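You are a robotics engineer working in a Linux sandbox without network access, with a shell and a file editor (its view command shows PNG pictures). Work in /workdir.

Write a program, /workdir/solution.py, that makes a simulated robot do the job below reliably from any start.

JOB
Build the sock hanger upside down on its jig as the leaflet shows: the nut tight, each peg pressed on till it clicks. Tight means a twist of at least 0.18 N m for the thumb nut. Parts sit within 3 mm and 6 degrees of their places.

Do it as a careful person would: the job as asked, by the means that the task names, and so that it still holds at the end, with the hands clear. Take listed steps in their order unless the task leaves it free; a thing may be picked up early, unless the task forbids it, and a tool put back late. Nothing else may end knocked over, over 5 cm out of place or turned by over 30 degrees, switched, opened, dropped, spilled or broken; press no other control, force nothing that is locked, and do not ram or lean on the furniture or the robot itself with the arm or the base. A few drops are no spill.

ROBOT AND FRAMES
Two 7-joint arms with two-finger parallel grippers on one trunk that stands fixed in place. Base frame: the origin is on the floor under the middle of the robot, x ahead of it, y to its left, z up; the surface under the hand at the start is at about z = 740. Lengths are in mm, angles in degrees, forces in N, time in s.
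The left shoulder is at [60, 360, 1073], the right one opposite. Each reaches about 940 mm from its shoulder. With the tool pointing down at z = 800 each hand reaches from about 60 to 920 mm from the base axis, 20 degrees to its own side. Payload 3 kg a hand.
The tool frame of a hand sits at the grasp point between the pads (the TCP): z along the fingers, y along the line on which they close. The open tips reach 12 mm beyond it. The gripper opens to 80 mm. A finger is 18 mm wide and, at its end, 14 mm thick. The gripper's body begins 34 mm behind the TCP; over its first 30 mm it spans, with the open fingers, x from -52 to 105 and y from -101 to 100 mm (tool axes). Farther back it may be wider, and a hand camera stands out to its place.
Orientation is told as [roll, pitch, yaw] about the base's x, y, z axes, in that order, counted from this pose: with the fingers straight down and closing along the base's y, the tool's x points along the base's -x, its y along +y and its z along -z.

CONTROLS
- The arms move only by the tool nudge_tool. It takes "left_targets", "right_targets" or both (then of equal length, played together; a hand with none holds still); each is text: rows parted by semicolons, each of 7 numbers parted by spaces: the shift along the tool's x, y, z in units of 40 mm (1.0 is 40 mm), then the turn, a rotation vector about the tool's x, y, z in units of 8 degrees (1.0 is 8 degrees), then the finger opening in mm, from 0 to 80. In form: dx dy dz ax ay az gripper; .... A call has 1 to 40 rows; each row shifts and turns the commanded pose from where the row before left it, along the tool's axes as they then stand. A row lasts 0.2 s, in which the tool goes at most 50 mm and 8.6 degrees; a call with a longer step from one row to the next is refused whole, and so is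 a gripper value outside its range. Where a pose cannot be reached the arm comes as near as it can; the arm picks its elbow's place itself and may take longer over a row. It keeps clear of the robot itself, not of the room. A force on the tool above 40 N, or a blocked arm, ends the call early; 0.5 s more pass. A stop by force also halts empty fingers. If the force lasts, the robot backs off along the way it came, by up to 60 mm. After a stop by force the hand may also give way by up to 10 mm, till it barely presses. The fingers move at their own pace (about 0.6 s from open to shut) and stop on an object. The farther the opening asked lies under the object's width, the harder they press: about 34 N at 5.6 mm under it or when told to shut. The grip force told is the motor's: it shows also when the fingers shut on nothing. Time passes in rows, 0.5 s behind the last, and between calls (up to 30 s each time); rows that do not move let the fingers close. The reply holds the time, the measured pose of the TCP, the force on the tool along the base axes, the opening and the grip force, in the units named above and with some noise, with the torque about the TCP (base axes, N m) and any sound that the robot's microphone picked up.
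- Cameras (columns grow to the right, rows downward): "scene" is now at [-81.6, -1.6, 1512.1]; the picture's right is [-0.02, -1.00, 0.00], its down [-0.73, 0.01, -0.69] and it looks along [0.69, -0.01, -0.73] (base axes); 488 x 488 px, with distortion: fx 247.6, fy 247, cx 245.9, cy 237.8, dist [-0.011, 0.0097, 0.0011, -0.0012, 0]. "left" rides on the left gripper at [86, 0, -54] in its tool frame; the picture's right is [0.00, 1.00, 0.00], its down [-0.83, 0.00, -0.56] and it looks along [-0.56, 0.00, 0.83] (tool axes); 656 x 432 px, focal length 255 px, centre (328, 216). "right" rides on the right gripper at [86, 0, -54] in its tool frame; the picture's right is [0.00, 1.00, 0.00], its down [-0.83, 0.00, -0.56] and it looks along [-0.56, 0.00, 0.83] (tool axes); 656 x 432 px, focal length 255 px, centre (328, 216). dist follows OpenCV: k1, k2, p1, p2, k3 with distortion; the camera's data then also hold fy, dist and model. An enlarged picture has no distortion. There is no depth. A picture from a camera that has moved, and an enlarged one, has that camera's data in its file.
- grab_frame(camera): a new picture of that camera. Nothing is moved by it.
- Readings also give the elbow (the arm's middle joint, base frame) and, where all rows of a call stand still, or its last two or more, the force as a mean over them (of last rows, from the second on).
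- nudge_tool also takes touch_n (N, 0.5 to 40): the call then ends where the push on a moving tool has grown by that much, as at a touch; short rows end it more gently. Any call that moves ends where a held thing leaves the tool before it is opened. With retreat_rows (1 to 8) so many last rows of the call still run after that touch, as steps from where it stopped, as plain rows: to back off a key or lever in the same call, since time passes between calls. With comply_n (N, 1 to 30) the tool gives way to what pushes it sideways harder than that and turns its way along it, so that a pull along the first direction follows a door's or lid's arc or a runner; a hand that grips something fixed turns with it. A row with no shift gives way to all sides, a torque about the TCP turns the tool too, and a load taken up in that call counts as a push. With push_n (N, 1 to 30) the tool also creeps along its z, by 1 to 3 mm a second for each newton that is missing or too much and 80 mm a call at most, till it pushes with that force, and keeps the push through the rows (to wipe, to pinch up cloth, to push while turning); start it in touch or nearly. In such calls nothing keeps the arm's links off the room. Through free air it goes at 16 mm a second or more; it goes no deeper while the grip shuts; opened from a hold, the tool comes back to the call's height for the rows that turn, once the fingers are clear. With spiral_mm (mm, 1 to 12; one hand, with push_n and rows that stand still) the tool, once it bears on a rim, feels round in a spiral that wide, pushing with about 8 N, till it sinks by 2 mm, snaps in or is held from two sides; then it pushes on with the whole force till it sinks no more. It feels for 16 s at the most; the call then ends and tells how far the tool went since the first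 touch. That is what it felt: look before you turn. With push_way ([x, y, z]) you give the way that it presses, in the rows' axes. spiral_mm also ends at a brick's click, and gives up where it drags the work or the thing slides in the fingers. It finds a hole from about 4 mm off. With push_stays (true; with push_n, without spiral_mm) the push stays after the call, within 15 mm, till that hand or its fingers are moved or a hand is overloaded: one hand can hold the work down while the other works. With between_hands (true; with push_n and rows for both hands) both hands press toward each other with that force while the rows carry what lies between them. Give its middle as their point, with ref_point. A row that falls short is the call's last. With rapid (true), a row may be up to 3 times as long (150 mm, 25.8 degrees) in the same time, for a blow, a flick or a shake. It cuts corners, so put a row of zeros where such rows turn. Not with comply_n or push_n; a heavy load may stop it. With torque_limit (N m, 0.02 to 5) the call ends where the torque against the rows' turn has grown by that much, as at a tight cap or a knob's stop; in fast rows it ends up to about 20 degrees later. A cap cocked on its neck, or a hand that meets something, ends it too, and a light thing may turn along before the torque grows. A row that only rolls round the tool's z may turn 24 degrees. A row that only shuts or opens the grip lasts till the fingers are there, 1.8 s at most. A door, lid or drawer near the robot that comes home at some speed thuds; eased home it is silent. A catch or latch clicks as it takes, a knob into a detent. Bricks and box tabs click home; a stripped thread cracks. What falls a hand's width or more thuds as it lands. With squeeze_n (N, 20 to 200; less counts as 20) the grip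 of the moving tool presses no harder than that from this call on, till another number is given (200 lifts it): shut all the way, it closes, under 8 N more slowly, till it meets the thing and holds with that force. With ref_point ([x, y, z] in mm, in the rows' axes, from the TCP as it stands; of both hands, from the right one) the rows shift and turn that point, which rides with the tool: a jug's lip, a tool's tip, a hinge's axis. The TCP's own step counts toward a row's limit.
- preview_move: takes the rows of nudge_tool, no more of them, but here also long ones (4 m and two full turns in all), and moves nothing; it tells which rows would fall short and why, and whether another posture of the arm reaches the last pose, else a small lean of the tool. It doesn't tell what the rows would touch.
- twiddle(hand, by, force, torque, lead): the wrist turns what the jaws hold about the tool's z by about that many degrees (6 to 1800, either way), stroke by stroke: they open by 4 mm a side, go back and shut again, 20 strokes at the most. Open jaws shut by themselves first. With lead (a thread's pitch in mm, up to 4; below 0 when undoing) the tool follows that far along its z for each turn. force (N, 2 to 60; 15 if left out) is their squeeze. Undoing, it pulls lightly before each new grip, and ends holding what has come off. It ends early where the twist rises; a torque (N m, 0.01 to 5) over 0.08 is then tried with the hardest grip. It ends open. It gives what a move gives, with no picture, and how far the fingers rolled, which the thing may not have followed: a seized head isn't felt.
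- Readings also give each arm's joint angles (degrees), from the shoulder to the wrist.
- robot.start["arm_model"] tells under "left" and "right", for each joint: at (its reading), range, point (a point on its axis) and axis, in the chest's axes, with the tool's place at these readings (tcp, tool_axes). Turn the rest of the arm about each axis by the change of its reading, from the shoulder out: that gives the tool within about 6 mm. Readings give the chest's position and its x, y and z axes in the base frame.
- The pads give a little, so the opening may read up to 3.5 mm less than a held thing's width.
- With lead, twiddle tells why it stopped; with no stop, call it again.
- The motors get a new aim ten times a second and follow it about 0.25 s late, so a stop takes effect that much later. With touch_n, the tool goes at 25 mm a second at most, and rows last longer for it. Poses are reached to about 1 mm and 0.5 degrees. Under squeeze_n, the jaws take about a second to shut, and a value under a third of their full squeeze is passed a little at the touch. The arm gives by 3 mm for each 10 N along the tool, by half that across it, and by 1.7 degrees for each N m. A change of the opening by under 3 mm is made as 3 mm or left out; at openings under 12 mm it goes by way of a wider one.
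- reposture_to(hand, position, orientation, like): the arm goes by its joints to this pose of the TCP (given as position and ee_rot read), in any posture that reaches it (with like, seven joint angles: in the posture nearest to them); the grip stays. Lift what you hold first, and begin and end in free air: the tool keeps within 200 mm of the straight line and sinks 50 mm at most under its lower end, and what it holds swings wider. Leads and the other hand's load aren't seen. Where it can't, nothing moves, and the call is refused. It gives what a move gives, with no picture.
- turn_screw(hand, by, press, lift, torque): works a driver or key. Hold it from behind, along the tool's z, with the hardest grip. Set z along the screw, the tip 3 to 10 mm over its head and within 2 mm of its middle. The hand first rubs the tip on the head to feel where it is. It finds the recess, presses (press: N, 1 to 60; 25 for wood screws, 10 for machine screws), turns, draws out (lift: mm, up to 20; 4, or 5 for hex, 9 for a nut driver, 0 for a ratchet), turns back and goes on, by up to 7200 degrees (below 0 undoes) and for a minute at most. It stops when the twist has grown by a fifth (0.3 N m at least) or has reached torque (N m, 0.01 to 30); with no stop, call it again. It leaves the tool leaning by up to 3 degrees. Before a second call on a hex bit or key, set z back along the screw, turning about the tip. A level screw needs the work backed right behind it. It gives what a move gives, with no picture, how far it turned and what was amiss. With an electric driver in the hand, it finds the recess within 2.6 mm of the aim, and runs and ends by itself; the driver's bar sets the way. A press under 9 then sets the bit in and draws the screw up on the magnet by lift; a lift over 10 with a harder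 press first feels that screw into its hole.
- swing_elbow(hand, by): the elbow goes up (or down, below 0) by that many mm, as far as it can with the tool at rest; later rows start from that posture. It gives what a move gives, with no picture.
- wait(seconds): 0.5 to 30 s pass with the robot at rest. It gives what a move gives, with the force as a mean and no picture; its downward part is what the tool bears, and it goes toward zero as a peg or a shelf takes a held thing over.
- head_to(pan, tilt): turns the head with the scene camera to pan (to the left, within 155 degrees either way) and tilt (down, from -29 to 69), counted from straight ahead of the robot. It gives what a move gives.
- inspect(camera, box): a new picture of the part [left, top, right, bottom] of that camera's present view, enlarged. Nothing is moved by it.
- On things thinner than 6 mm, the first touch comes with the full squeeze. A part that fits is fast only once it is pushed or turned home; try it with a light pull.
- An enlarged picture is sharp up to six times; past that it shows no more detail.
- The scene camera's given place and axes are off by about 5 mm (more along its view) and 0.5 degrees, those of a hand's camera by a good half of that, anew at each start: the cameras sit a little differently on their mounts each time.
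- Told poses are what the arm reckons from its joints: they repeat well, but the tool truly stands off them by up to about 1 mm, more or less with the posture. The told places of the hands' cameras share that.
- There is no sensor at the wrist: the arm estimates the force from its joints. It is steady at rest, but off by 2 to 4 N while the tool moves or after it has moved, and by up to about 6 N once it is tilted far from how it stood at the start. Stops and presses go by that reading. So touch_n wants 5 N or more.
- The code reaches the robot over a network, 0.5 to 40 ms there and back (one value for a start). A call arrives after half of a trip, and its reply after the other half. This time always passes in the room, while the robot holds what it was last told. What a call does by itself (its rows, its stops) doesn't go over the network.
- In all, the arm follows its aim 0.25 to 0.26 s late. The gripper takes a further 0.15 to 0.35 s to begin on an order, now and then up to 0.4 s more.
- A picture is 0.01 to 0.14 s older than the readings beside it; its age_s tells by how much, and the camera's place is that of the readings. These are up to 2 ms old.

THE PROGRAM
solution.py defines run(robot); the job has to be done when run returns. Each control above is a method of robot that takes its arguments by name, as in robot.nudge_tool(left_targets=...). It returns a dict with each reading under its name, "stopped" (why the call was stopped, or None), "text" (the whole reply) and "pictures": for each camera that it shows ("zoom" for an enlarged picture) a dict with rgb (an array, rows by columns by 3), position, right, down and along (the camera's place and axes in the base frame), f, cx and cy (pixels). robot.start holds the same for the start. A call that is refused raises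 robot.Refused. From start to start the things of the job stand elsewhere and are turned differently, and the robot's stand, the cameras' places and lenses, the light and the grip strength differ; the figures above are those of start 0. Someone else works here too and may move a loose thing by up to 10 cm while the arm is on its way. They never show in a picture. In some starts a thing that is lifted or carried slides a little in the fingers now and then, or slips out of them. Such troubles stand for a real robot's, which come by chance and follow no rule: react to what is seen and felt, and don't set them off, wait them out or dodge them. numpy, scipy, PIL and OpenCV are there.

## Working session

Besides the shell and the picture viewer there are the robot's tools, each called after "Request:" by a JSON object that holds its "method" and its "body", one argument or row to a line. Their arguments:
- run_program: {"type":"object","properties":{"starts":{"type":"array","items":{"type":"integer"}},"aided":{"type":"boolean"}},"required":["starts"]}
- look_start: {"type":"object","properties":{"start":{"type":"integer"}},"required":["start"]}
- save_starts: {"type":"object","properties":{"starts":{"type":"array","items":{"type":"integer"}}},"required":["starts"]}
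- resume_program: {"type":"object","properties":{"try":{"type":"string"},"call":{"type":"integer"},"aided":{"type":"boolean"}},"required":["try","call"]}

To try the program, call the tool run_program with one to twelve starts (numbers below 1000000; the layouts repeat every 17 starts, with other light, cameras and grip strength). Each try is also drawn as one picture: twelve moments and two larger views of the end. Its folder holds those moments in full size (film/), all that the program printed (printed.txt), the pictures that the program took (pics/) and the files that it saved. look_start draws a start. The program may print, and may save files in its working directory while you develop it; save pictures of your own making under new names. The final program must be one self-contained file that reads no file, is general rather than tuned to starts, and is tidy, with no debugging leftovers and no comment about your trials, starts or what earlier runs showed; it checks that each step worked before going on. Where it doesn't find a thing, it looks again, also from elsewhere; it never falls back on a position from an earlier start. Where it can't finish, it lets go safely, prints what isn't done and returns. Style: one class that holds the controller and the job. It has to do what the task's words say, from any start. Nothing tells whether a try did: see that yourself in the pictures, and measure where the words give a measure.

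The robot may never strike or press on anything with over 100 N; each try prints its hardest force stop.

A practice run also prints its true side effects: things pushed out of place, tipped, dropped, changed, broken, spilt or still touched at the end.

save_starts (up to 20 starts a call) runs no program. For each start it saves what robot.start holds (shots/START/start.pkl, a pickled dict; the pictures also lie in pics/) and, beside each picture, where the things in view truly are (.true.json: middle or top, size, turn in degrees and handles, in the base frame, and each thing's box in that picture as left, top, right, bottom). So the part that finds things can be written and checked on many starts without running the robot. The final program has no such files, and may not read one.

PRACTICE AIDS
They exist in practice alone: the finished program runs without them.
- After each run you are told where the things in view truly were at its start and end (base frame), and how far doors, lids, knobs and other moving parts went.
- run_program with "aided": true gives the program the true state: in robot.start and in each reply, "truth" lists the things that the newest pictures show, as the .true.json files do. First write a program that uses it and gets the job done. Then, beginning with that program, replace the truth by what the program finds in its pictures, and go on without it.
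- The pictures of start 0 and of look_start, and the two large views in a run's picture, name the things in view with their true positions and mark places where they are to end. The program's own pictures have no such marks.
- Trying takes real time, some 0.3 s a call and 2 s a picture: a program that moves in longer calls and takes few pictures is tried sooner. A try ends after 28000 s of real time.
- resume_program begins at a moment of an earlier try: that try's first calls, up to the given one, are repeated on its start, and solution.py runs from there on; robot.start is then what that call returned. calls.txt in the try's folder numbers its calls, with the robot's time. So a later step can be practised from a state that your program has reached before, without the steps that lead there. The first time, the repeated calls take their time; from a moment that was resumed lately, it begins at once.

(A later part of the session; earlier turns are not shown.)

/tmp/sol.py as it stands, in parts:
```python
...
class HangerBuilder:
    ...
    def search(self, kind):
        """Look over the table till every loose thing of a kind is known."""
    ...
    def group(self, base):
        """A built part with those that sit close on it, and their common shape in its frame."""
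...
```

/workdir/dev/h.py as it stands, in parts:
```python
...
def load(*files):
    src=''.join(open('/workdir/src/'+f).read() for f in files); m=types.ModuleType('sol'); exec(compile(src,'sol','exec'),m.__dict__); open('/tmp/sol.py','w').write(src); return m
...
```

```bash
cd /workdir/runs; w(){ awk -v a=$2 -v b=$3 '{n=substr($1,2)+0; if(n>=a && n<=b) print}' $1/trace.txt | cut -c1-${4:-150}; }; w 035_start15 299 306; cd ../dev; python3 - <<E
import pickle
d=pickle.load(open('/workdir/runs/035_start15/log.pkl','rb'))
for i in (304,319):
    n,kw,r=d['log'][i-1]; print([(v) for k,v in r.items() if 'reach' in k], r['left_position'],r['left_ee_rot'], r['left_joint angles'])
E
cd ../runs; echo; w 035_start26 200 232 135 | grep -v " lower"; echo; w 035_start26 276 290 135
```

```text
[299]  measure [0.2, -1.8, -0.0][0.0, 0.0, -2.3] 0.90
[299]  locate arm [775.2, 47.0, 816.0][-0.0, 0.0, 88.7]
[300]  measure [0.7, -0.3, -0.0][0.0, 0.0, -0.3] 0.96
[300]  locate arm [843.6, -21.4, 816.0][-0.0, -0.0, 0.4]
[301]  measure [-0.1, -0.2, -0.0][0.0, 0.0, -0.3] 0.99
[301]  locate arm [705.2, -19.7, 816.0][-0.0, 0.0, 177.8]
[301] ASIDE yYXx [-1.9 -1.5  0.3 -2.3] hub -2.7 -0.8 true [0.0]
[302]   move l 451.4 [783.1, 15.1, 895.6] [0.3, -0.2, 0.1]   F [-0.3, 0.6, 1.8] w 32.2  q [11, 71, 40, 38, -39, 79, -146]
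[303]   move l 452.5 [784.8, 14.4, 876.1] [0.2, -0.1, 0.1]   F [-0.5, 1.2, 0.4] w 32.2  q [11, 73, 40, 38, -39, 77, -146]
[304] !! move the left arm fell short of a pose
[305]   move l 454.4 [784.5, 14.2, 895.5] [0.5, 0.6, -0.4]   F [0.6, -0.1, 0.5] w 32.2  q [13, 71, 35, 36, -33, 79, -148]
[306]   move l 457.2 [744.7, 31.9, 954.2] [-0.5, -0.3, -0.8]   F [2.0, -0.9, 0.0] w 80.0  q [-8, 41, 38, 96, -49, 25, -149]
['row 2 (row 2: the arm is stretched; short by 12.0 mm and 0.0 degrees)'] [787.6, 11.9, 875.7] [0.4, -0.2, 179.2] [16.1, 78.1, 38.2, 25.6, -37.3, 81.5, -149.1]
['row 2 (row 2: the arm is stretched; short by 11.0 mm and 0.0 degrees)'] [788.8, 11.7, 874.1] [-0.2, 0.3, 178.9] [20.4, 76.2, 20.2, 25.7, -20.2, 79.5, -152.0]

[200]  measure [-0.7, -1.8, -0.0][0.0, 0.0, -1.6] 0.93
[200]  locate arm [843.8, -21.3, 816.0][-0.0, 0.0, -1.1]
[201]  measure [-0.3, -1.1, -0.0][-0.0, 0.0, -0.9] 0.93
[201]  locate arm [706.8, -19.7, 816.0][-0.0, 0.0, 179.6]
[201] ASIDE yYXx [-1.5 -0.8 -1.1 -0.4] hub 1.2 0.5 true [0.0]
[203]   move l 310.2 [429.2, 429.1, 1052.2] [-0.8, -0.9, 2.2]   F [0.5, 1.1, -0.1] w 80.0  q [-18, -30, 7, 151, 4, 59, -14]
[204]   move l 311.4 [429.3, 430.0, 1050.2] [-0.7, 0.0, 0.2]   F [0.1, 0.3, 0.6] w 80.0  q [-18, -29, 7, 151, 4, 58, -14]
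[205]   move r 315.1 [775.6, -19.6, 908.8] [0.2, 0.5, 0.8]   F [0.9, -0.7, 2.0] w 42.0  q [17, 61, 18, 48, -17, 73, 31]
[206]   move r 316.2 [775.0, -20.1, 908.0] [-0.4, 0.0, -0.0]   F [0.8, 1.1, 1.8] w 42.0  q [16, 60, 19, 50, -17, 71, 30]
[207]  measure [-0.1, -1.0, -0.4][-0.0, 0.0, 0.0] 0.79
[208]  measure [0.3, -1.1, 0.0][-0.0, -0.0, -0.0] 0.63
[208]  locate hub [775.7, -21.2, 816.0][-0.0, -0.0, 0.5]
[209]   move r 317.7 [775.8, -21.4, 879.6] [0.1, -0.0, 0.0]   F [0.9, -0.2, 2.5] w 42.0  q [16, 63, 18, 50, -17, 70, 30]
[210]   move r 319.2 [775.4, -21.5, 868.5] [-0.3, -0.1, -0.1]   F [1.0, -1.4, 2.7] w 42.0  q [17, 63, 18, 51, -17, 68, 31]
[211]   move r 320.9 [775.7, -21.3, 853.4] [0.3, 0.2, -0.7] 6  F [0.6, -1.3, 3.3] w 42.0  q [17, 65, 17, 49, -17, 68, 31]
[216]   move r 502.7 [775.1, -21.8, 850.4]    F [2.0, -0.9, 0.9] w 42.3  q [23, 62, 4, 53, -4, 64, 9]
[217]   move r 503.6 [775.2, -21.8, 875.2] [0.1, 0.0, -0.2]   F [1.0, 0.6, -0.1] w 42.3  q [23, 60, 4, 53, -4, 66, 9]
[218]   move r 504.3 [775.0, -22.3, 895.3] [-0.2, -0.5, -0.3]   F [1.1, -1.2, 1.0] w 42.3  q [23, 59, 4, 53, -4, 67, 9]
[219]   move r 505.6 [775.9, -20.1, 909.0] [0.2, 1.1, 1.0]   F [1.5, 0.1, 0.3] w 42.3  q [25, 60, 2, 49, -1, 71, 25]
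[220]   move r 506.8 [775.4, -21.9, 907.8] [-0.3, -0.7, -0.2]   F [0.5, 0.6, 1.9] w 42.3  q [25, 59, 2, 50, -1, 71, 25]
[221]  measure [-0.6, -0.5, 0.2][-0.0, 0.0, 0.0] 0.86
[222]  measure [-0.5, -0.3, 0.0][0.0, 0.0, 0.9] 0.69
[222]  locate hub [775.2, -21.5, 816.0][-0.0, -0.0, 1.4]
[223]   move r 514.1 [732.1, -41.8, 954.5] [-0.5, -0.3, -0.5]   F [2.5, 0.3, 0.9] w 80.0  q [-7, 37, 34, 101, -44, 22, -151]
[224]   move r 515.3 [733.2, -41.0, 955.7] [0.6, 0.5, 0.7]   F [-0.6, -1.1, 1.3] w 80.0  q [-6, 37, 34, 100, -45, 22, -150]
[226]  measure [-0.3, -0.2, 0.0][0.0, 0.0, 0.0] 0.67
[226]  locate hub [774.9, -21.7, 816.0][-0.0, 0.0, 1.4]
[227]  measure [1.0, 2.5, -0.0][-0.0, 0.0, 2.7] 0.97
[227]  locate arm [777.1, -91.4, 816.0][-0.0, -0.0, -87.9]
[228]  measure [-1.8, 2.4, -0.0][-0.0, 0.0, 3.0] 0.90
[228]  locate arm [771.8, 45.9, 816.0][-0.0, 0.0, 93.1]
[229]  measure [-0.0, 1.8, -0.0][-0.0, 0.0, 2.4] 0.93
[229]  locate arm [843.2, -20.0, 816.0][-0.0, 0.0, 2.2]
[230]  measure [0.3, 3.2, -0.0][-0.0, 0.0, 2.8] 0.95
[230]  locate arm [705.9, -25.5, 816.0][0.0, -0.0, -176.7]
[230] ASIDE yYXx [2.1 3.1 2.2 3.3] hub -0.3 1.4 true [1.0]
[231]   move r 523.9 [774.7, -21.2, 907.9] [-0.2, 0.5, -0.1]   F [1.6, -0.4, 0.5] w 42.0  q [25, 59, 1, 51, -1, 70, 25]
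[232]   move r 525.1 [775.0, -21.5, 908.1] [0.1, 0.2, 0.1]   F [1.5, 0.6, 0.6] w 42.0  q [25, 59, 1, 51, -1, 70, 24]

[276]   move l 587.7 [776.1, 35.5, 845.3] [-0.2, -0.1, -0.2]   F [0.3, 0.1, -0.8] w 31.6  q [15, 64, 18, 54, -18, 65, -60]
[277]   move l 589.4 [776.5, 35.8, 831.4] [0.4, 0.3, 0.4] 6  F [1.1, 0.9, -0.7] w 31.6  q [15, 64, 18, 55, -18, 63, -60]
[277]  lower -1.1
[278]   move l 590.5 [776.4, 35.8, 831.3]    F [1.2, 1.0, -0.7] w 15.1  q [15, 64, 18, 55, -18, 63, -60]
[279]   move l 591.6 [776.4, 35.8, 831.4]    F [1.1, 0.9, -0.7] w 32.2  q [15, 64, 18, 55, -18, 63, -60]
[280]   move l 592.8 [776.7, 35.9, 860.5] [0.3, 0.1, -0.9]   F [1.6, 0.7, -2.0] w 32.2  q [14, 62, 18, 55, -18, 65, -60]
[280] CENTRE arm  90.0 .
[281]   move l 593.5 [776.2, 36.2, 895.8] [-0.5, 0.3, -0.1]   F [-0.2, 2.1, -1.3] w 32.2  q [14, 59, 18, 55, -17, 68, -61]
[282]   move l 597.6 [733.6, 0.9, 956.4] [-0.0, 0.2, 1.4]   F [1.3, -0.2, 0.9] w 79.5  q [-5, 41, 37, 95, -48, 26, -151]
[283]   move l 598.7 [733.6, 0.9, 954.1] [-0.0, 0.2, -0.9]   F [2.2, -0.6, 1.8] w 79.5  q [-5, 42, 37, 95, -47, 25, -150]
[285]  measure [0.1, 1.0, 0.0][0.0, 0.0, 0.3] 0.61
[285]  locate hub [775.0, -20.1, 816.0][-0.0, 0.0, 1.2]
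[286]  measure [-0.7, -1.0, -0.0][-0.0, 0.0, -0.6] 0.89
[286]  locate arm [777.0, -89.2, 816.0][-0.0, 0.0, -87.7]
[287]  measure [0.8, -4.4, 0.0][0.0, -0.0, -2.6] 0.23
[288]   move l 601.2 [692.5, 22.5, 954.9] [0.4, -0.5, -0.1]   F [3.3, -0.7, 1.1] w 79.5  q [-8, 34, 37, 107, -49, 21, -147]
[289]   move l 602.4 [692.2, 23.0, 955.4] [0.1, -0.0, 0.4]   F [2.6, -1.0, 0.8] w 79.5  q [-9, 34, 38, 107, -48, 20, -147]
[290] survey 734 1 []
```

```bash
cd /workdir/runs; w(){ awk -v a=$2 -v b=$3 '{n=substr($1,2)+0; if(n>=a && n<=b) print}' $1/trace.txt | sed 's/ q \[.*//' | cut -c1-${4:-150}; }; w 035_start6 581 587; echo; w 035_start14 514 526 200| grep -v lower; cd ../dev; python3 tr.py 035_start11 035_start18 035_start7 | grep -E "blu|start" | cut -c1-700
```

```text
[581]   move r 1009.8 [772.2, -137.8, 883.5] [0.7, 0.2, 8.7] 30  F [-0.3, -0.6, 12.8] w 11.5 
[582]   move r 1010.7 [772.4, -137.4, 883.1] [1.3, 0.7, 10.8] 30  F [1.1, -0.7, 14.7] w 11.5 
[583]   move r 1011.6 [772.1, -137.5, 882.2] [1.5, 0.7, 12.4] 30  F [0.4, -1.6, 16.8] w 11.5 
[584]   move r 1012.5 [772.2, -137.5, 881.7] [2.0, 0.9, 14.4] 30  F [-0.7, -2.1, 20.2] w 11.5 
[585]   move r 1013.4 [772.0, -137.7, 881.6] [2.2, 0.8, 16.8] 30  F [0.3, -0.6, 22.8] w 11.5 
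[586]   move r 1014.6 [771.8, -138.2, 878.0] [2.4, 0.4, 15.7] 30 STOP F [0.6, -1.3, 0.6] w 11.5 snap
[587]   move r 1015.3 [773.1, -137.4, 877.9] [0.7, 0.1, -0.1]   F [-0.1, -2.2, -0.8] w 11.5 
[587]  press True [0.7, 0.1, 0.0]

[514]   move r 901.6 [774.8, -139.6, 878.5]    F [0.5, -0.2, 1.3] w 21.5 
[515]   move r 902.5 [774.7, -139.5, 888.3] [-0.1, 0.1, -0.2]   F [-0.8, -0.6, 0.3] w 21.5 
[516]   move r 903.8 [774.6, -139.4, 962.2] [-0.1, 0.1, 0.5]   F [-0.5, -0.5, -0.1] w 21.5 
[517]   move r 905.5 [798.9, -63.3, 961.8] [0.5, -0.1, -0.1]   F [-0.3, 0.1, 0.6] w 21.5 
[518]  measure [-0.3, -0.4, -0.0][0.0, -0.0, 0.1] 0.96
[518]  locate arm [774.4, -90.5, 816.0][0.0, -0.0, -89.4]
[519]  measure [-0.0, -0.2, -0.1][-0.5, 0.1, -0.3] 0.98
[519] STEP blue
[519] PLAN blue right cost 2.2 [858.0, -322.0, 750.0] -> [657.0, -19.0, 826.0] grasp [0.0, 0.0, 52.0] lean 8 open 22.8
[520]   move r 908.1 [856.9, -321.4, 944.8] [-0.8, 0.2, 0.8]   F [0.1, 0.8, -0.3] w 21.5 
[521]   move r 909.8 [857.7, -321.9, 847.5] [-0.0, -0.3, 0.5]   F [-0.6, -0.8, 0.9] w 21.5 
[523]   move r 911.0 [858.6, -321.1, 818.8] [0.7, -0.3, 0.8]   F [-1.3, -0.7, 0.0] w 21.5 
[524]   move r 913.0 [857.7, -320.7, 800.6] [-0.2, 0.1, -1.4] 6  F [-1.2, 0.9, 0.5] w 21.5 
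[525] !! move the right arm was stopped: stopped in row 1 (right hand): the force on the tool passed its limit at 40 N (the readings are from after the stop); the commanded pose is now the measured on
[525] !! pick the right arm was stopped: stopped in row 1 (right hand): the force on the tool passed its limit at 40 N (the readings are from after the stop); the commanded pose is now the measured on
[526]   move r 915.1 [857.7, -320.7, 800.6]    F [-2.0, -0.7, 0.8] w 22.0 
035_start11 
[374]blu S R40 !![390]the blue peg slipped out of the fingers S R40 m[410]2.2/2/q0.89 l6.2 click(20N -0.5,0.1,0.9) 
[427]blu R33 l6.8 click(22N -0.7,-0.7,0.5) 
[458]blu R0 l6.1 click(22N 0.0,-0.3,-0.1) 
[490]blu R25 l0.5 S DOWN R0 h[525]6.0/5/q0.87 l13.1 NOCLICK(0N -0.0,0.4,13.1) l12.8 NOCLICK(0N -0.0,0.1,12.8) l13.2 NOCLICK(0N 1.8,0.9,13.2) l4.9 S DOWN L15 l6.8 click(16N -0.0,0.6,1.0) 
035_start18 
[564]blu R40 !![568]the blue peg is not where it was seen S R40 m[589]2.6/1/q0.82 l6.8 click(22N -0.2,-0.4,0.2) 
[608]blu R33 l5.9 click(11N -0.8,-0.1,1.6) 
[635]blu R0 h[647]6.9/6/q0.82 l12.4 NOCLICK(0N -0.0,0.2,12.4) l12.8 NOCLICK(0N 0.1,-0.1,12.8) h[661]2.3/1/q0.87 l14.0 NOCLICK(0N 2.3,0.2,14.0) h[674]1.6/0/q0.86 l5.0 S DOWN R0 l6.8 click(27N -0.6,-0.5,-0.2) 
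[720]blu L19 m[734]1.6/1/q0.87 l7.8 NOCLICK(37N -0.4,-0.3,7.8) l7.0 NOCLICK(36N -0.2,0.1,7.0) h[763]6.9/11/q0.82 l5.9 NOCLICK(37N -0.4,-0.2,5.6) l-1.5 S DOWN L19 l6.1 click(22N -0.7,-0.1,0.0) 
035_start7 
[418]blu R40 l5.8 click(14N -0.4,-0.6,0.2) 
[449]blu R33 !![459]the blue peg slipped out of the fingers S R33 !![474]the blue peg slipped out of the fingers S R33 l7.8 click(26N -0.7,-0.6,0.3) 
[514]blu R0 l6.3 click(21N -0.4,-0.9,0.4) 
[547]blu R25 h[558]0.0/0/q0.33 l-0.9 S DOWN R51 l0.1 S DOWN L15 m[609]1.9/0/q0.90 l6.8 click(17N -0.4,-0.0,0.3) 
```

```bash
cd /workdir/runs; for r in 035_start*; do awk -v r=$r '/STEP/{k=$3} / hold /{s=$0; gsub(/[][,]/," ",s); n=split(s,a," "); d=sqrt(a[3]^2+a[4]^2+a[5]^2); t=sqrt(a[6]^2+a[7]^2+a[8]^2); if(d>1.5||t>2.5||a[9]<0.7) print r,k,$0}' $r/trace.txt; done | cut -c4-110; cat 035_start*/trace.txt | awk '/STEP/{k=$3} / hold /{print k,$NF}' | sort | awk '{n[$1]++; s[$1]+=$2; if(!($1 in m)) m[$1]=$2; v[$1]=v[$1]" "$2} END{for(k in n){split(v[k],a," "); print k,n[k],"min",m[k],"p20",a[int(n[k]*0.2)+1],"mean",s[k]/n[k]}}'; w(){ awk -v a=$2 -v b=$3 '{n=substr($1,2)+0; if(n>=a && n<=b) print}' $1/trace.txt | sed 's/ q \[.*//' | cut -c1-${4:-150}; };  w 035_start18 720 790 | grep -E "hold|locate|lower|PLAN|picked"
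```

```text
_start11 arm [68]  hold [-0.5, 0.0, -1.5][0.0, 2.4, 0.0] 0.96
_start11 blue [525]  hold [-4.3, -0.1, -4.2][-0.1, 4.9, 0.0] 0.87
_start15 arm [189]  hold [-0.7, -0.0, -1.0][0.0, 3.0, -0.1] 0.76
_start18 arm [134]  hold [-0.6, -0.2, -1.5][-0.0, 2.3, -0.0] 0.83
_start18 arm [159]  hold [-0.5, 0.1, -1.7][-0.0, 3.3, 0.0] 0.81
_start18 red [397]  hold [1.4, 0.2, 1.7][0.1, -1.4, -0.0] 0.82
_start18 yellow [442]  hold [1.6, -0.1, 1.4][-0.1, -0.2, 0.0] 0.91
_start18 yellow [510]  hold [0.6, -0.1, -1.5][-0.0, -0.3, -0.0] 0.71
_start18 blue [647]  hold [-4.7, 0.7, 5.0][0.4, 5.7, -0.0] 0.82
_start18 blue [661]  hold [-0.4, -0.3, -2.2][-0.1, 0.6, 0.0] 0.87
_start18 blue [674]  hold [-0.3, 0.1, -1.6][0.1, 0.3, 0.0] 0.86
_start18 blue [763]  hold [-6.9, -0.1, -0.3][-0.0, 10.9, 0.1] 0.82
_start20 arm [89]  hold [-1.3, -0.1, -3.5][-0.0, 4.7, 0.0] 0.74
_start20 arm [115]  hold [-0.4, 0.1, -1.4][0.0, 2.7, -0.3] 0.78
_start26 arm [64]  hold [-0.5, -0.2, -2.1][0.0, 3.9, -0.3] 0.92
_start6 arm [53]  hold [-0.7, 0.0, -1.3][-0.0, 2.5, 0.4] 0.95
_start7 blue [558]  hold [-0.0, 0.0, 0.0][0.0, 0.0, -0.0] 0.33
nut 12 min 0.78 p20 0.79 mean 0.863333
red 10 min 0.80 p20 0.87 mean 0.903
yellow 40 min 0.71 p20 0.88 mean 0.9075
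arm 51 min 0.74 p20 0.85 mean 0.895098
disc 14 min 0.75 p20 0.80 mean 0.849286
blue 55 min 0.33 p20 0.85 mean 0.909455
[720] PLAN blue left cost 3.6 [688.0, -108.0, 740.0] -> [656.0, -22.0, 826.0] grasp [0.0, 0.0, 52.0] lean 19 open 22.8
[729]  picked [-0.5, -0.1, 0.0][-0.0, -0.0, -0.0] 0.95
[733]  hold [0.3, -0.1, 0.2][0.0, -0.1, 0.0] 0.94
[734]  locate arm [705.4, -20.5, 816.0][0.0, -0.0, 179.7]
[737]  lower 7.8
[747]  hold [-0.5, 0.1, -0.9][0.0, 0.6, 0.0] 0.71
[748]  locate arm [705.0, -21.3, 816.0][-0.0, 0.0, -179.7]
[753]  lower 7.0
[763]  hold [-6.9, -0.1, -0.3][-0.0, 10.9, 0.1] 0.82
[764]  locate arm [705.1, -21.2, 816.0][-0.0, 0.0, -179.8]
[768]  lower 5.9
[781]  hold [0.2, -0.1, 0.5][-0.0, -0.0, -0.0] 0.85
[785]  lower -1.5
```

```bash
cd /workdir/runs; w(){ awk -v a=$2 -v b=$3 '{n=substr($1,2)+0; if(n>=a && n<=b) print}' $1/trace.txt | sed 's/ q \[.*//' | cut -c1-${4:-150}; };  w 035_start18 735 746 | grep move; echo;  w 035_start18 790 831 | grep -E "hold|locate|lower|PLAN|picked|30 |6 STOP"; cat 035_start*/trace.txt | awk '/STEP/{k=$3} / lower /{l=$3} / press /{print l, $3}' | sort -n | awk '{b=int($1*2)/2; n[b" "$2]++} END{for(k in n) print k,n[k]}' | sort -n | tr '\n' ';'
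```

```text
[735]   move l 1319.6 [656.6, -20.4, 899.3] [0.1, -0.0, 0.1]   F [-1.4, 0.6, 0.8] w 12.0 
[736]   move l 1321.1 [656.5, -20.3, 887.8] [-0.0, 0.1, -0.4]   F [-2.0, -0.3, 0.6] w 12.0 
[737]   move l 1322.5 [657.0, -20.2, 885.0] [0.5, 0.1, 9.3] 6 STOP F [-2.0, -0.3, 1.1] w 12.3 
[738]   move l 1324.3 [656.3, -20.2, 885.0] [0.3, -0.6, 7.0] 30  F [-1.8, 1.6, 12.4] w 12.3 
[739]   move l 1325.2 [656.3, -20.3, 885.0] [0.7, -1.0, 9.5] 30  F [-2.7, 1.4, 17.4] w 12.3 
[740]   move l 1326.1 [656.1, -20.3, 885.0] [0.8, -1.2, 12.0] 30  F [-1.1, 1.0, 20.3] w 12.3 
[741]   move l 1327.1 [656.0, -20.4, 885.0] [1.1, -1.5, 14.5] 30  F [-2.0, 2.2, 25.8] w 12.3 
[742]   move l 1328.0 [656.0, -20.6, 884.9] [1.4, -2.0, 16.9] 30  F [-2.7, 2.8, 29.1] w 12.3 
[743]   move l 1328.9 [655.9, -20.6, 884.8] [1.7, -2.2, 19.3] 30  F [-1.3, 3.1, 32.3] w 12.3 
[744]   move l 1329.9 [655.8, -20.6, 884.8] [2.0, -2.4, 21.8] 30  F [-2.0, 2.5, 37.2] w 12.0 
[745]   move l 1332.0 [656.1, -20.7, 885.0] [-0.4, -0.3, 0.2]   F [-1.5, -0.6, 0.7] w 12.0 
[746]   move l 1334.8 [605.6, -23.4, 907.3] [-0.7, -0.5, -0.1]   F [-0.5, -0.1, 0.0] w 12.0 

[797] PLAN blue left cost 3.5 [687.0, -108.0, 740.0] -> [656.0, -21.0, 826.0] grasp [0.0, 0.0, 52.0] lean 19 open 22.8
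[806]  picked [-0.1, 0.2, 0.0][0.0, 0.0, -0.2] 0.97
[810]  hold [0.0, 0.0, 0.2][-0.0, 0.0, 0.0] 0.95
[811]  locate arm [706.0, -20.6, 816.0][0.0, -0.0, 179.9]
[814]   move l 1442.1 [656.9, -20.3, 883.5] [-0.1, 0.0, 7.6] 6 STOP F [-2.0, 0.8, 0.6] w 12.0 
[814]  lower 6.1
[815]   move l 1443.9 [656.6, -20.3, 883.1] [0.7, -0.6, 6.6] 30  F [-2.2, 0.8, 11.4] w 12.0 
[816]   move l 1444.8 [656.6, -20.1, 882.4] [1.1, -0.7, 8.4] 30  F [-2.7, 1.3, 14.2] w 12.0 
[817]   move l 1445.8 [656.4, -20.1, 882.1] [1.2, -0.9, 10.6] 30  F [-1.2, 1.0, 15.5] w 12.0 
[818]   move l 1446.7 [656.3, -20.4, 881.4] [1.5, -1.4, 12.4] 30  F [-1.7, 1.9, 19.5] w 12.0 
[819]   move l 1447.6 [656.1, -20.4, 880.8] [1.6, -1.7, 14.3] 30  F [-2.4, 2.4, 22.5] w 12.0 
[820]   move l 1448.6 [656.2, -20.5, 877.2] [2.1, -2.0, 13.2] 30  F [0.4, 1.7, 21.4] w 12.0 snap
[827]  locate arm [705.7, -20.6, 816.0][0.0, -0.0, 179.9]
5.5 False 1;5.5 True 12;6 True 25;6.5 True 35;7 False 1;7 True 14;7.5 False 1;7.5 True 4;12 False 1;12.5 False 2;13 False 2;14 False 1;
```

```bash
cd /workdir/dev; cat > /tmp/a.py <<'E'
import re,glob,numpy as np
out=[]
for f in glob.glob('/workdir/runs/03[45]_start*/trace.txt'):
    goal=None
    for l in open(f):
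        w=l.split()
        if w[1]=='move':
            v=[float(x) for x in re.findall(r'-?\d+\.\d+',l)]
            m=re.search(r'F \[([^\]]*)\]',l); F=float(m.group(1).split(',')[2]); z=v[3]
            if ' 30 ' in l.split('F')[0] and goal is not None: seq.append((z-goal,F,'snap' in l))
        elif w[1]=='lower': goal=z-float(w[2]); seq=[]; l0=float(w[2])
        elif w[1]=='press' and seq:
            h=next((a for a,F,s in seq if F>14 and not s),None); h1=seq[0]
            out.append((w[2],l0,h1[0],h1[1],h))
T=[o for o in out if o[0]=='True']
print('first row h',np.percentile([o[2] for o in T],[0,10,50,90,100]).round(1),'F',np.percentile([o[3] for o in T],[0,10,50,90,100]).round(1))
print('at 14N',np.sort([round(o[4],1) for o in T if o[4] is not None])[::-1][:14])
print([o for o in out if o[0]!='True'])
E
python3 /tmp/a.py
```

```text
first row h [4.3 4.8 5.9 6.6 7.3] F [ 6.1  8.3 10.1 12.6 14.4]
at 14N [6.9 6.8 6.8 6.5 6.2 6.2 6.1 6.1 6.1 6.  6.  5.9 5.8 5.8]
[('False', 7.8, 7.7999999999999545, 12.4, 7.7999999999999545), ('False', 7.0, 6.7999999999999545, 12.6, 6.7999999999999545), ('False', 5.9, 5.699999999999932, 11.9, 5.699999999999932)]
```

```bash
cd /workdir/dev; python3 tr.py 035_start14 035_start18 035_start6 035_start16 | grep -vE "^\[[0-9]+\](yel|red|blu) [LR][0-9]+ (m[^ ]* )?l[0-9.]+ click[^)]*\)( m[^ ]*)* ?$" | grep -v "^\[[0-9]*\]blu" | cut -c1-520; cd ../runs;  w(){ awk -v a=$2 -v b=$3 '{n=substr($1,2)+0; if(n>=a && n<=b) print}' $1/trace.txt | sed 's/ q \[.*//' | cut -c1-${4:-150}; }; grep -A16 "STEP disc" 035_start14/trace.txt | grep -vE "move [lr] " | cut -c1-170;  w 035_start15 126 204 | grep -E "hold|locate|PLAN|picked"
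```

```text
035_start14 
[12]arm S R12 l-0.5 m[54]2.5/2/q0.93 
[54]arm L0 !![59]the arm is not where it was seen S L0 l-0.8 m[93]2.4/0/q0.98 
[93]arm L20 l-0.6 
[122]arm L0 l-0.4 m[146]2.3/2/q0.96 
[146]dis L20 p[154]1.5/3/q0.82 l-0.7 S DOWN L10 l-0.5 
[206]nut L33 p[213]1.8/2/q0.89 l-0.6 
[228]cla m[233]2.8/2/q0.91 m[234]2.3/2/q0.89 m[235]2.8/3/q0.94 m[236]3.5/4/q0.91 yYXx [-1. -1. -1.3 -2.1] hub -0.4 1.4 true [0.0] l-1.8 m[262]2.2/2/q0.97 m[263]2.2/3/q0.92 m[264]1.6/2/q0.95 m[265]2.2/3/q0.95 yYXx [-0.4 0.2 -1.1 -0.8] hub -0.4 -0.1 true [-1.0] 
[265]red S R0 l7.1 click(23N -0.1,0.5,0.0) 
[300]yel S R19 m[318]1.7/1/q0.96 l6.9 click(22N -0.0,-0.5,0.2) 
[558]wit
035_start18 
[13]arm S R12 !![29]the arm is not where it was seen S R0 l0.1 
[65]arm L0 l0.1 m[95]1.9/1/q0.98 
[95]arm L20 l0.1 
[120]arm L38 h[134]1.6/2/q0.83 l0.3 S DOWN L0 h[159]1.8/3/q0.81 l0.5 m[172]1.6/2/q0.94 
[172]dis L20 l0.1 
[196]nut L33 p[203]1.2/4/q0.76 l-0.1 
[218]cla yYXx [-0.7 -1.6 -0.4 -1.5] hub 0.3 -0.6 true [0.0] l-2.1 m[250]2.9/0/q0.92 m[251]2.5/1/q0.41 m[255]0.4/0/q0.49 m[256]2.5/2/q0.90 m[257]2.2/3/q0.87 m[258]2.4/3/q0.87 yYXx [2.3 1.9 3.2 0.3] hub -2.8 0.4 true [1.0] m[262]3.0/0/q0.93 l-0.6 m[276]2.8/0/q0.59 yYXx [2.7 2.5 3.9 1.1] hub 0.2 1.4 true [1.0] l-1.3 Carm.. m[297]1.5/1/q0.88 m[299]3.6/4/q0.90 yYXx [ 2.8 2.7 -1.7 1.1] hub 0.3 0.2 true [1.0] l-2.1 Carm.. m[315]3.1/4/q0.90 yYXx [-1.7 2.7 -1.8 1. ] hub -0.3 -0.4 true [1.0] l-1.6 Carm.. m[336]3.1/4/q0.93 yY
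[378]red S R0 p[393]1.9/1/q0.46 h[397]2.2/1/q0.82 m[398]0.3/0/q0.59 l7.3 click(15N 0.1,-0.4,1.6) m[413]2.4/0/q0.52 
[414]yel S S R19 h[442]2.1/0/q0.91 l7.7 click(25N 0.0,-0.9,1.4) 
[498]yel R0 h[510]1.6/0/q0.71 l6.5 click(24N -0.5,-1.1,0.3) m[528]2.2/0/q0.79 
[828]wit
035_start6 
[12]arm S R12 !![30]the arm is not where it was seen S L20 h[53]1.5/3/q0.95 l-0.3 m[69]1.6/1/q0.97 
[69]arm L0 l-0.4 
[93]arm L20 l-0.2 m[118]1.6/2/q0.94 
[118]arm L0 l0.2 
[142]dis L10 l0.6 
[167]nut L27 l-0.2 
[189]cla yYXx [-1.6 -1. -0.4 -1.7] hub -1.0 -1.3 true [0.0] m[204]0.8/0/q0.53 l-1.2 m[217]4.0/0/q0.87 m[218]4.2/1/q0.62 m[225]2.3/2/q0.92 yYXx [ 1.3 2. 4.2 -0.9] hub -5.0 0.8 true [2.0] m[229]3.7/0/q0.91 l-2.1 m[245]3.1/0/q0.86 yYXx [ 1.7 2.7 4.6 -0.3] hub -2.1 0.5 true [2.0] l-0.7 Carm.. m[266]4.0/2/q0.35 yYXx [1.7 2.8 2. 0.4] hub -0.8 0.3 true [1.0] l-1.3 Carm.. m[286]3.0/3/q0.91 yYXx [ 2. -1. -0.4 0.5] hub -1.5 -0.2 true [1.0] l-1.8 Carm.. m[305]5.5/4/q0.80 m[307]1.6/1/q0.90 yYXx [-1.8 -0.8 -0.4 0.6] hub -0.8 0.
[341]red S R0 m[358]1.0/0/q0.59 l5.7 click(16N -0.3,0.1,-0.3) 
[627]wit
035_start16 
[12]arm S R0 p[31]2.6/0/q0.95 l-0.1 
[49]arm L0 l0.1 
[79]arm L20 l8.1 l6.2 l8.0 l7.2 l0.9 m[133]1.9/2/q0.69 
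[133]arm L0 p[141]1.6/0/q0.97 l0.4 
[157]dis S S S L46 p[179]0.6/3/q0.89 l0.8 
[195]nut L20 p[202]0.6/4/q0.86 l-0.1 
[218]cla m[222]0.3/0/q0.58 yYXx [-1. -2.5 -0.9 -1.6] hub -1.0 -2.0 true [0.0] m[231]2.0/0/q0.88 m[232]1.6/0/q0.62 l-1.7 m[245]1.8/0/q0.90 m[246]2.2/1/q0.57 m[250]0.7/0/q0.51 m[252]2.7/3/q0.93 yYXx [1.9 2. 1. 0.9] hub -1.5 -0.5 true [1.0] 
[254]red S R0 l6.2 click(13N -0.1,-0.0,0.2) m[286]2.0/0/q0.70 
[534]wit
[146] STEP disc
[146] PLAN disc left cost 4.2 [876.0, 280.0, 740.0] -> [775.0, -21.0, 826.0] grasp [0.0, 0.0, 19.0] lean 20 open 31
[154]  picked [1.3, -0.7, -0.0][0.0, -0.0, 2.9] 0.82
[158]  hold [-0.5, -0.1, -0.5][-0.0, 0.2, 0.0] 0.86
[159]  measure [-0.3, 0.4, -0.0][0.0, -0.0, -0.2] 0.78
[159]  locate hub [774.6, -20.5, 816.0][0.0, -0.0, -0.2]
[126] PLAN arm left cost 2.1 [742.0, 162.0, 740.0] -> [706.0, -19.0, 816.0] grasp [-22.0, 0.0, 14.0] lean 0 open 27
[134]  picked [0.3, -0.3, -0.0][-0.0, -0.0, -0.1] 0.98
[138]  hold [0.3, 0.1, 0.2][0.0, -0.1, -0.1] 0.95
[139]  locate hub [774.7, -20.4, 816.0][-0.0, 0.0, -1.8]
[189]  hold [-0.7, -0.0, -1.0][0.0, 3.0, -0.1] 0.76
[190]  locate hub [774.8, -21.7, 816.0][-0.0, 0.0, 0.0]
[203]  locate hub [774.2, -20.4, 816.0][-0.0, -0.0, -1.8]
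[204] PLAN disc left cost 4.5 [891.0, 284.0, 740.0] -> [774.0, -20.0, 826.0] grasp [0.0, 0.0, 19.0] lean 20 open 31
```

```bash
cd /workdir/dev; cat > /tmp/a.py <<'E'
import pickle
for s in (6,18,12,10):
    d=pickle.load(open('/workdir/runs/035_start%d/log.pkl'%s,'rb')); k=0
    for i,(n,kw,r) in enumerate(d['log'],1):
        if n=='twiddle' and k<5:
            h=kw['hand']; k+=1
            extra={a:b for a,b in r.items() if not any(x in a for x in ('left_','right_','pictures','text','chest','truth','head','stopped')) and a!='t'}
            print(s,i,round(r['t']),r[h+'_position'],r[h+'_ee_rot'],r[h+'_grip_width'],(r['stopped'] or '')[:230] if s==6 else (r['stopped'] or '')[:40],str(extra)[:150 if s==6 else 70])
E
python3 /tmp/a.py | cut -c1-480
```

```text
6 208 372 [774.8, -20.9, 851.9] [0.2, -0.6, -81.6] 45.4  {'fingers rolled': 980.0, 'strokes': 6}
6 209 438 [773.9, -22.5, 850.2] [-0.2, -0.6, -82.0] 45.6  {'fingers rolled': 900.0, 'strokes': 6}
6 210 476 [773.2, -23.7, 849.5] [-0.2, 0.0, 7.6] 46.2 the twist at the wrist rose to the torque asked for {'fingers rolled': 293.0, 'strokes': 4}
6 211 491 [773.1, -24.3, 849.7] [-0.1, 0.0, -17.3] 45.4 the twist at the wrist rose to the torque asked for {'fingers rolled': 18.0, 'strokes': 2}
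6 325 665 [775.2, -21.0, 850.1] [0.1, 0.1, 120.1] 44.9 the twist at the wrist rose to the torque asked for {'fingers rolled': 95.0, 'strokes': 3}
18 241 458 [775.1, -21.3, 850.1] [0.5, 0.4, -70.0] 45.1  {'fingers rolled': 970.0, 'strokes': 6}
18 242 522 [774.7, -23.0, 848.2] [0.2, 0.0, -80.2] 45.1  {'fingers rolled': 910.0, 'strokes': 6}
18 243 560 [775.2, -22.7, 846.9] [0.1, -0.2, 29.6] 45.4 the twist at the wrist rose to the torqu {'fingers rolled': 292.0, 'strokes': 4}
18 244 573 [775.1, -22.6, 847.1] [0.1, -0.4, 11.0] 45.4 the twist at the wrist rose to the torqu {'fingers rolled': 11.0, 'strokes': 2}
18 362 752 [774.6, -20.5, 849.3] [0.0, -0.3, 133.9] 45.4 the twist at the wrist rose to the torqu {'fingers rolled': 93.0, 'strokes': 3}
12 195 361 [775.4, -19.5, 850.9] [0.0, 0.7, -80.4] 45.4  {'fingers rolled': 980.0, 'strokes': 6}
12 196 426 [775.1, -19.1, 848.6] [0.7, 0.2, -80.8] 45.4  {'fingers rolled': 900.0, 'strokes': 6}
12 197 464 [774.7, -18.1, 847.5] [0.0, -0.5, 13.7] 45.4 the twist at the wrist rose to the torqu {'fingers rolled': 292.0, 'strokes': 4}
12 198 477 [774.6, -18.3, 847.5] [0.0, -0.5, 6.8] 45.4 the twist at the wrist rose to the torqu {'fingers rolled': 2.0, 'strokes': 2}
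10 198 380 [774.3, -22.2, 850.5] [0.1, -0.1, -80.6] 45.4  {'fingers rolled': 980.0, 'strokes': 6}
10 199 444 [774.2, -22.8, 848.3] [0.3, 0.1, -81.1] 45.4  {'fingers rolled': 900.0, 'strokes': 6}
10 200 483 [774.6, -22.9, 847.8] [0.0, -0.2, 17.0] 45.1 the twist at the wrist rose to the torqu {'fingers rolled': 292.0, 'strokes': 4}
10 201 496 [775.0, -23.0, 848.0] [0.0, -0.3, 11.0] 45.4 the twist at the wrist rose to the torqu {'fingers rolled': 2.0, 'strokes': 2}
```

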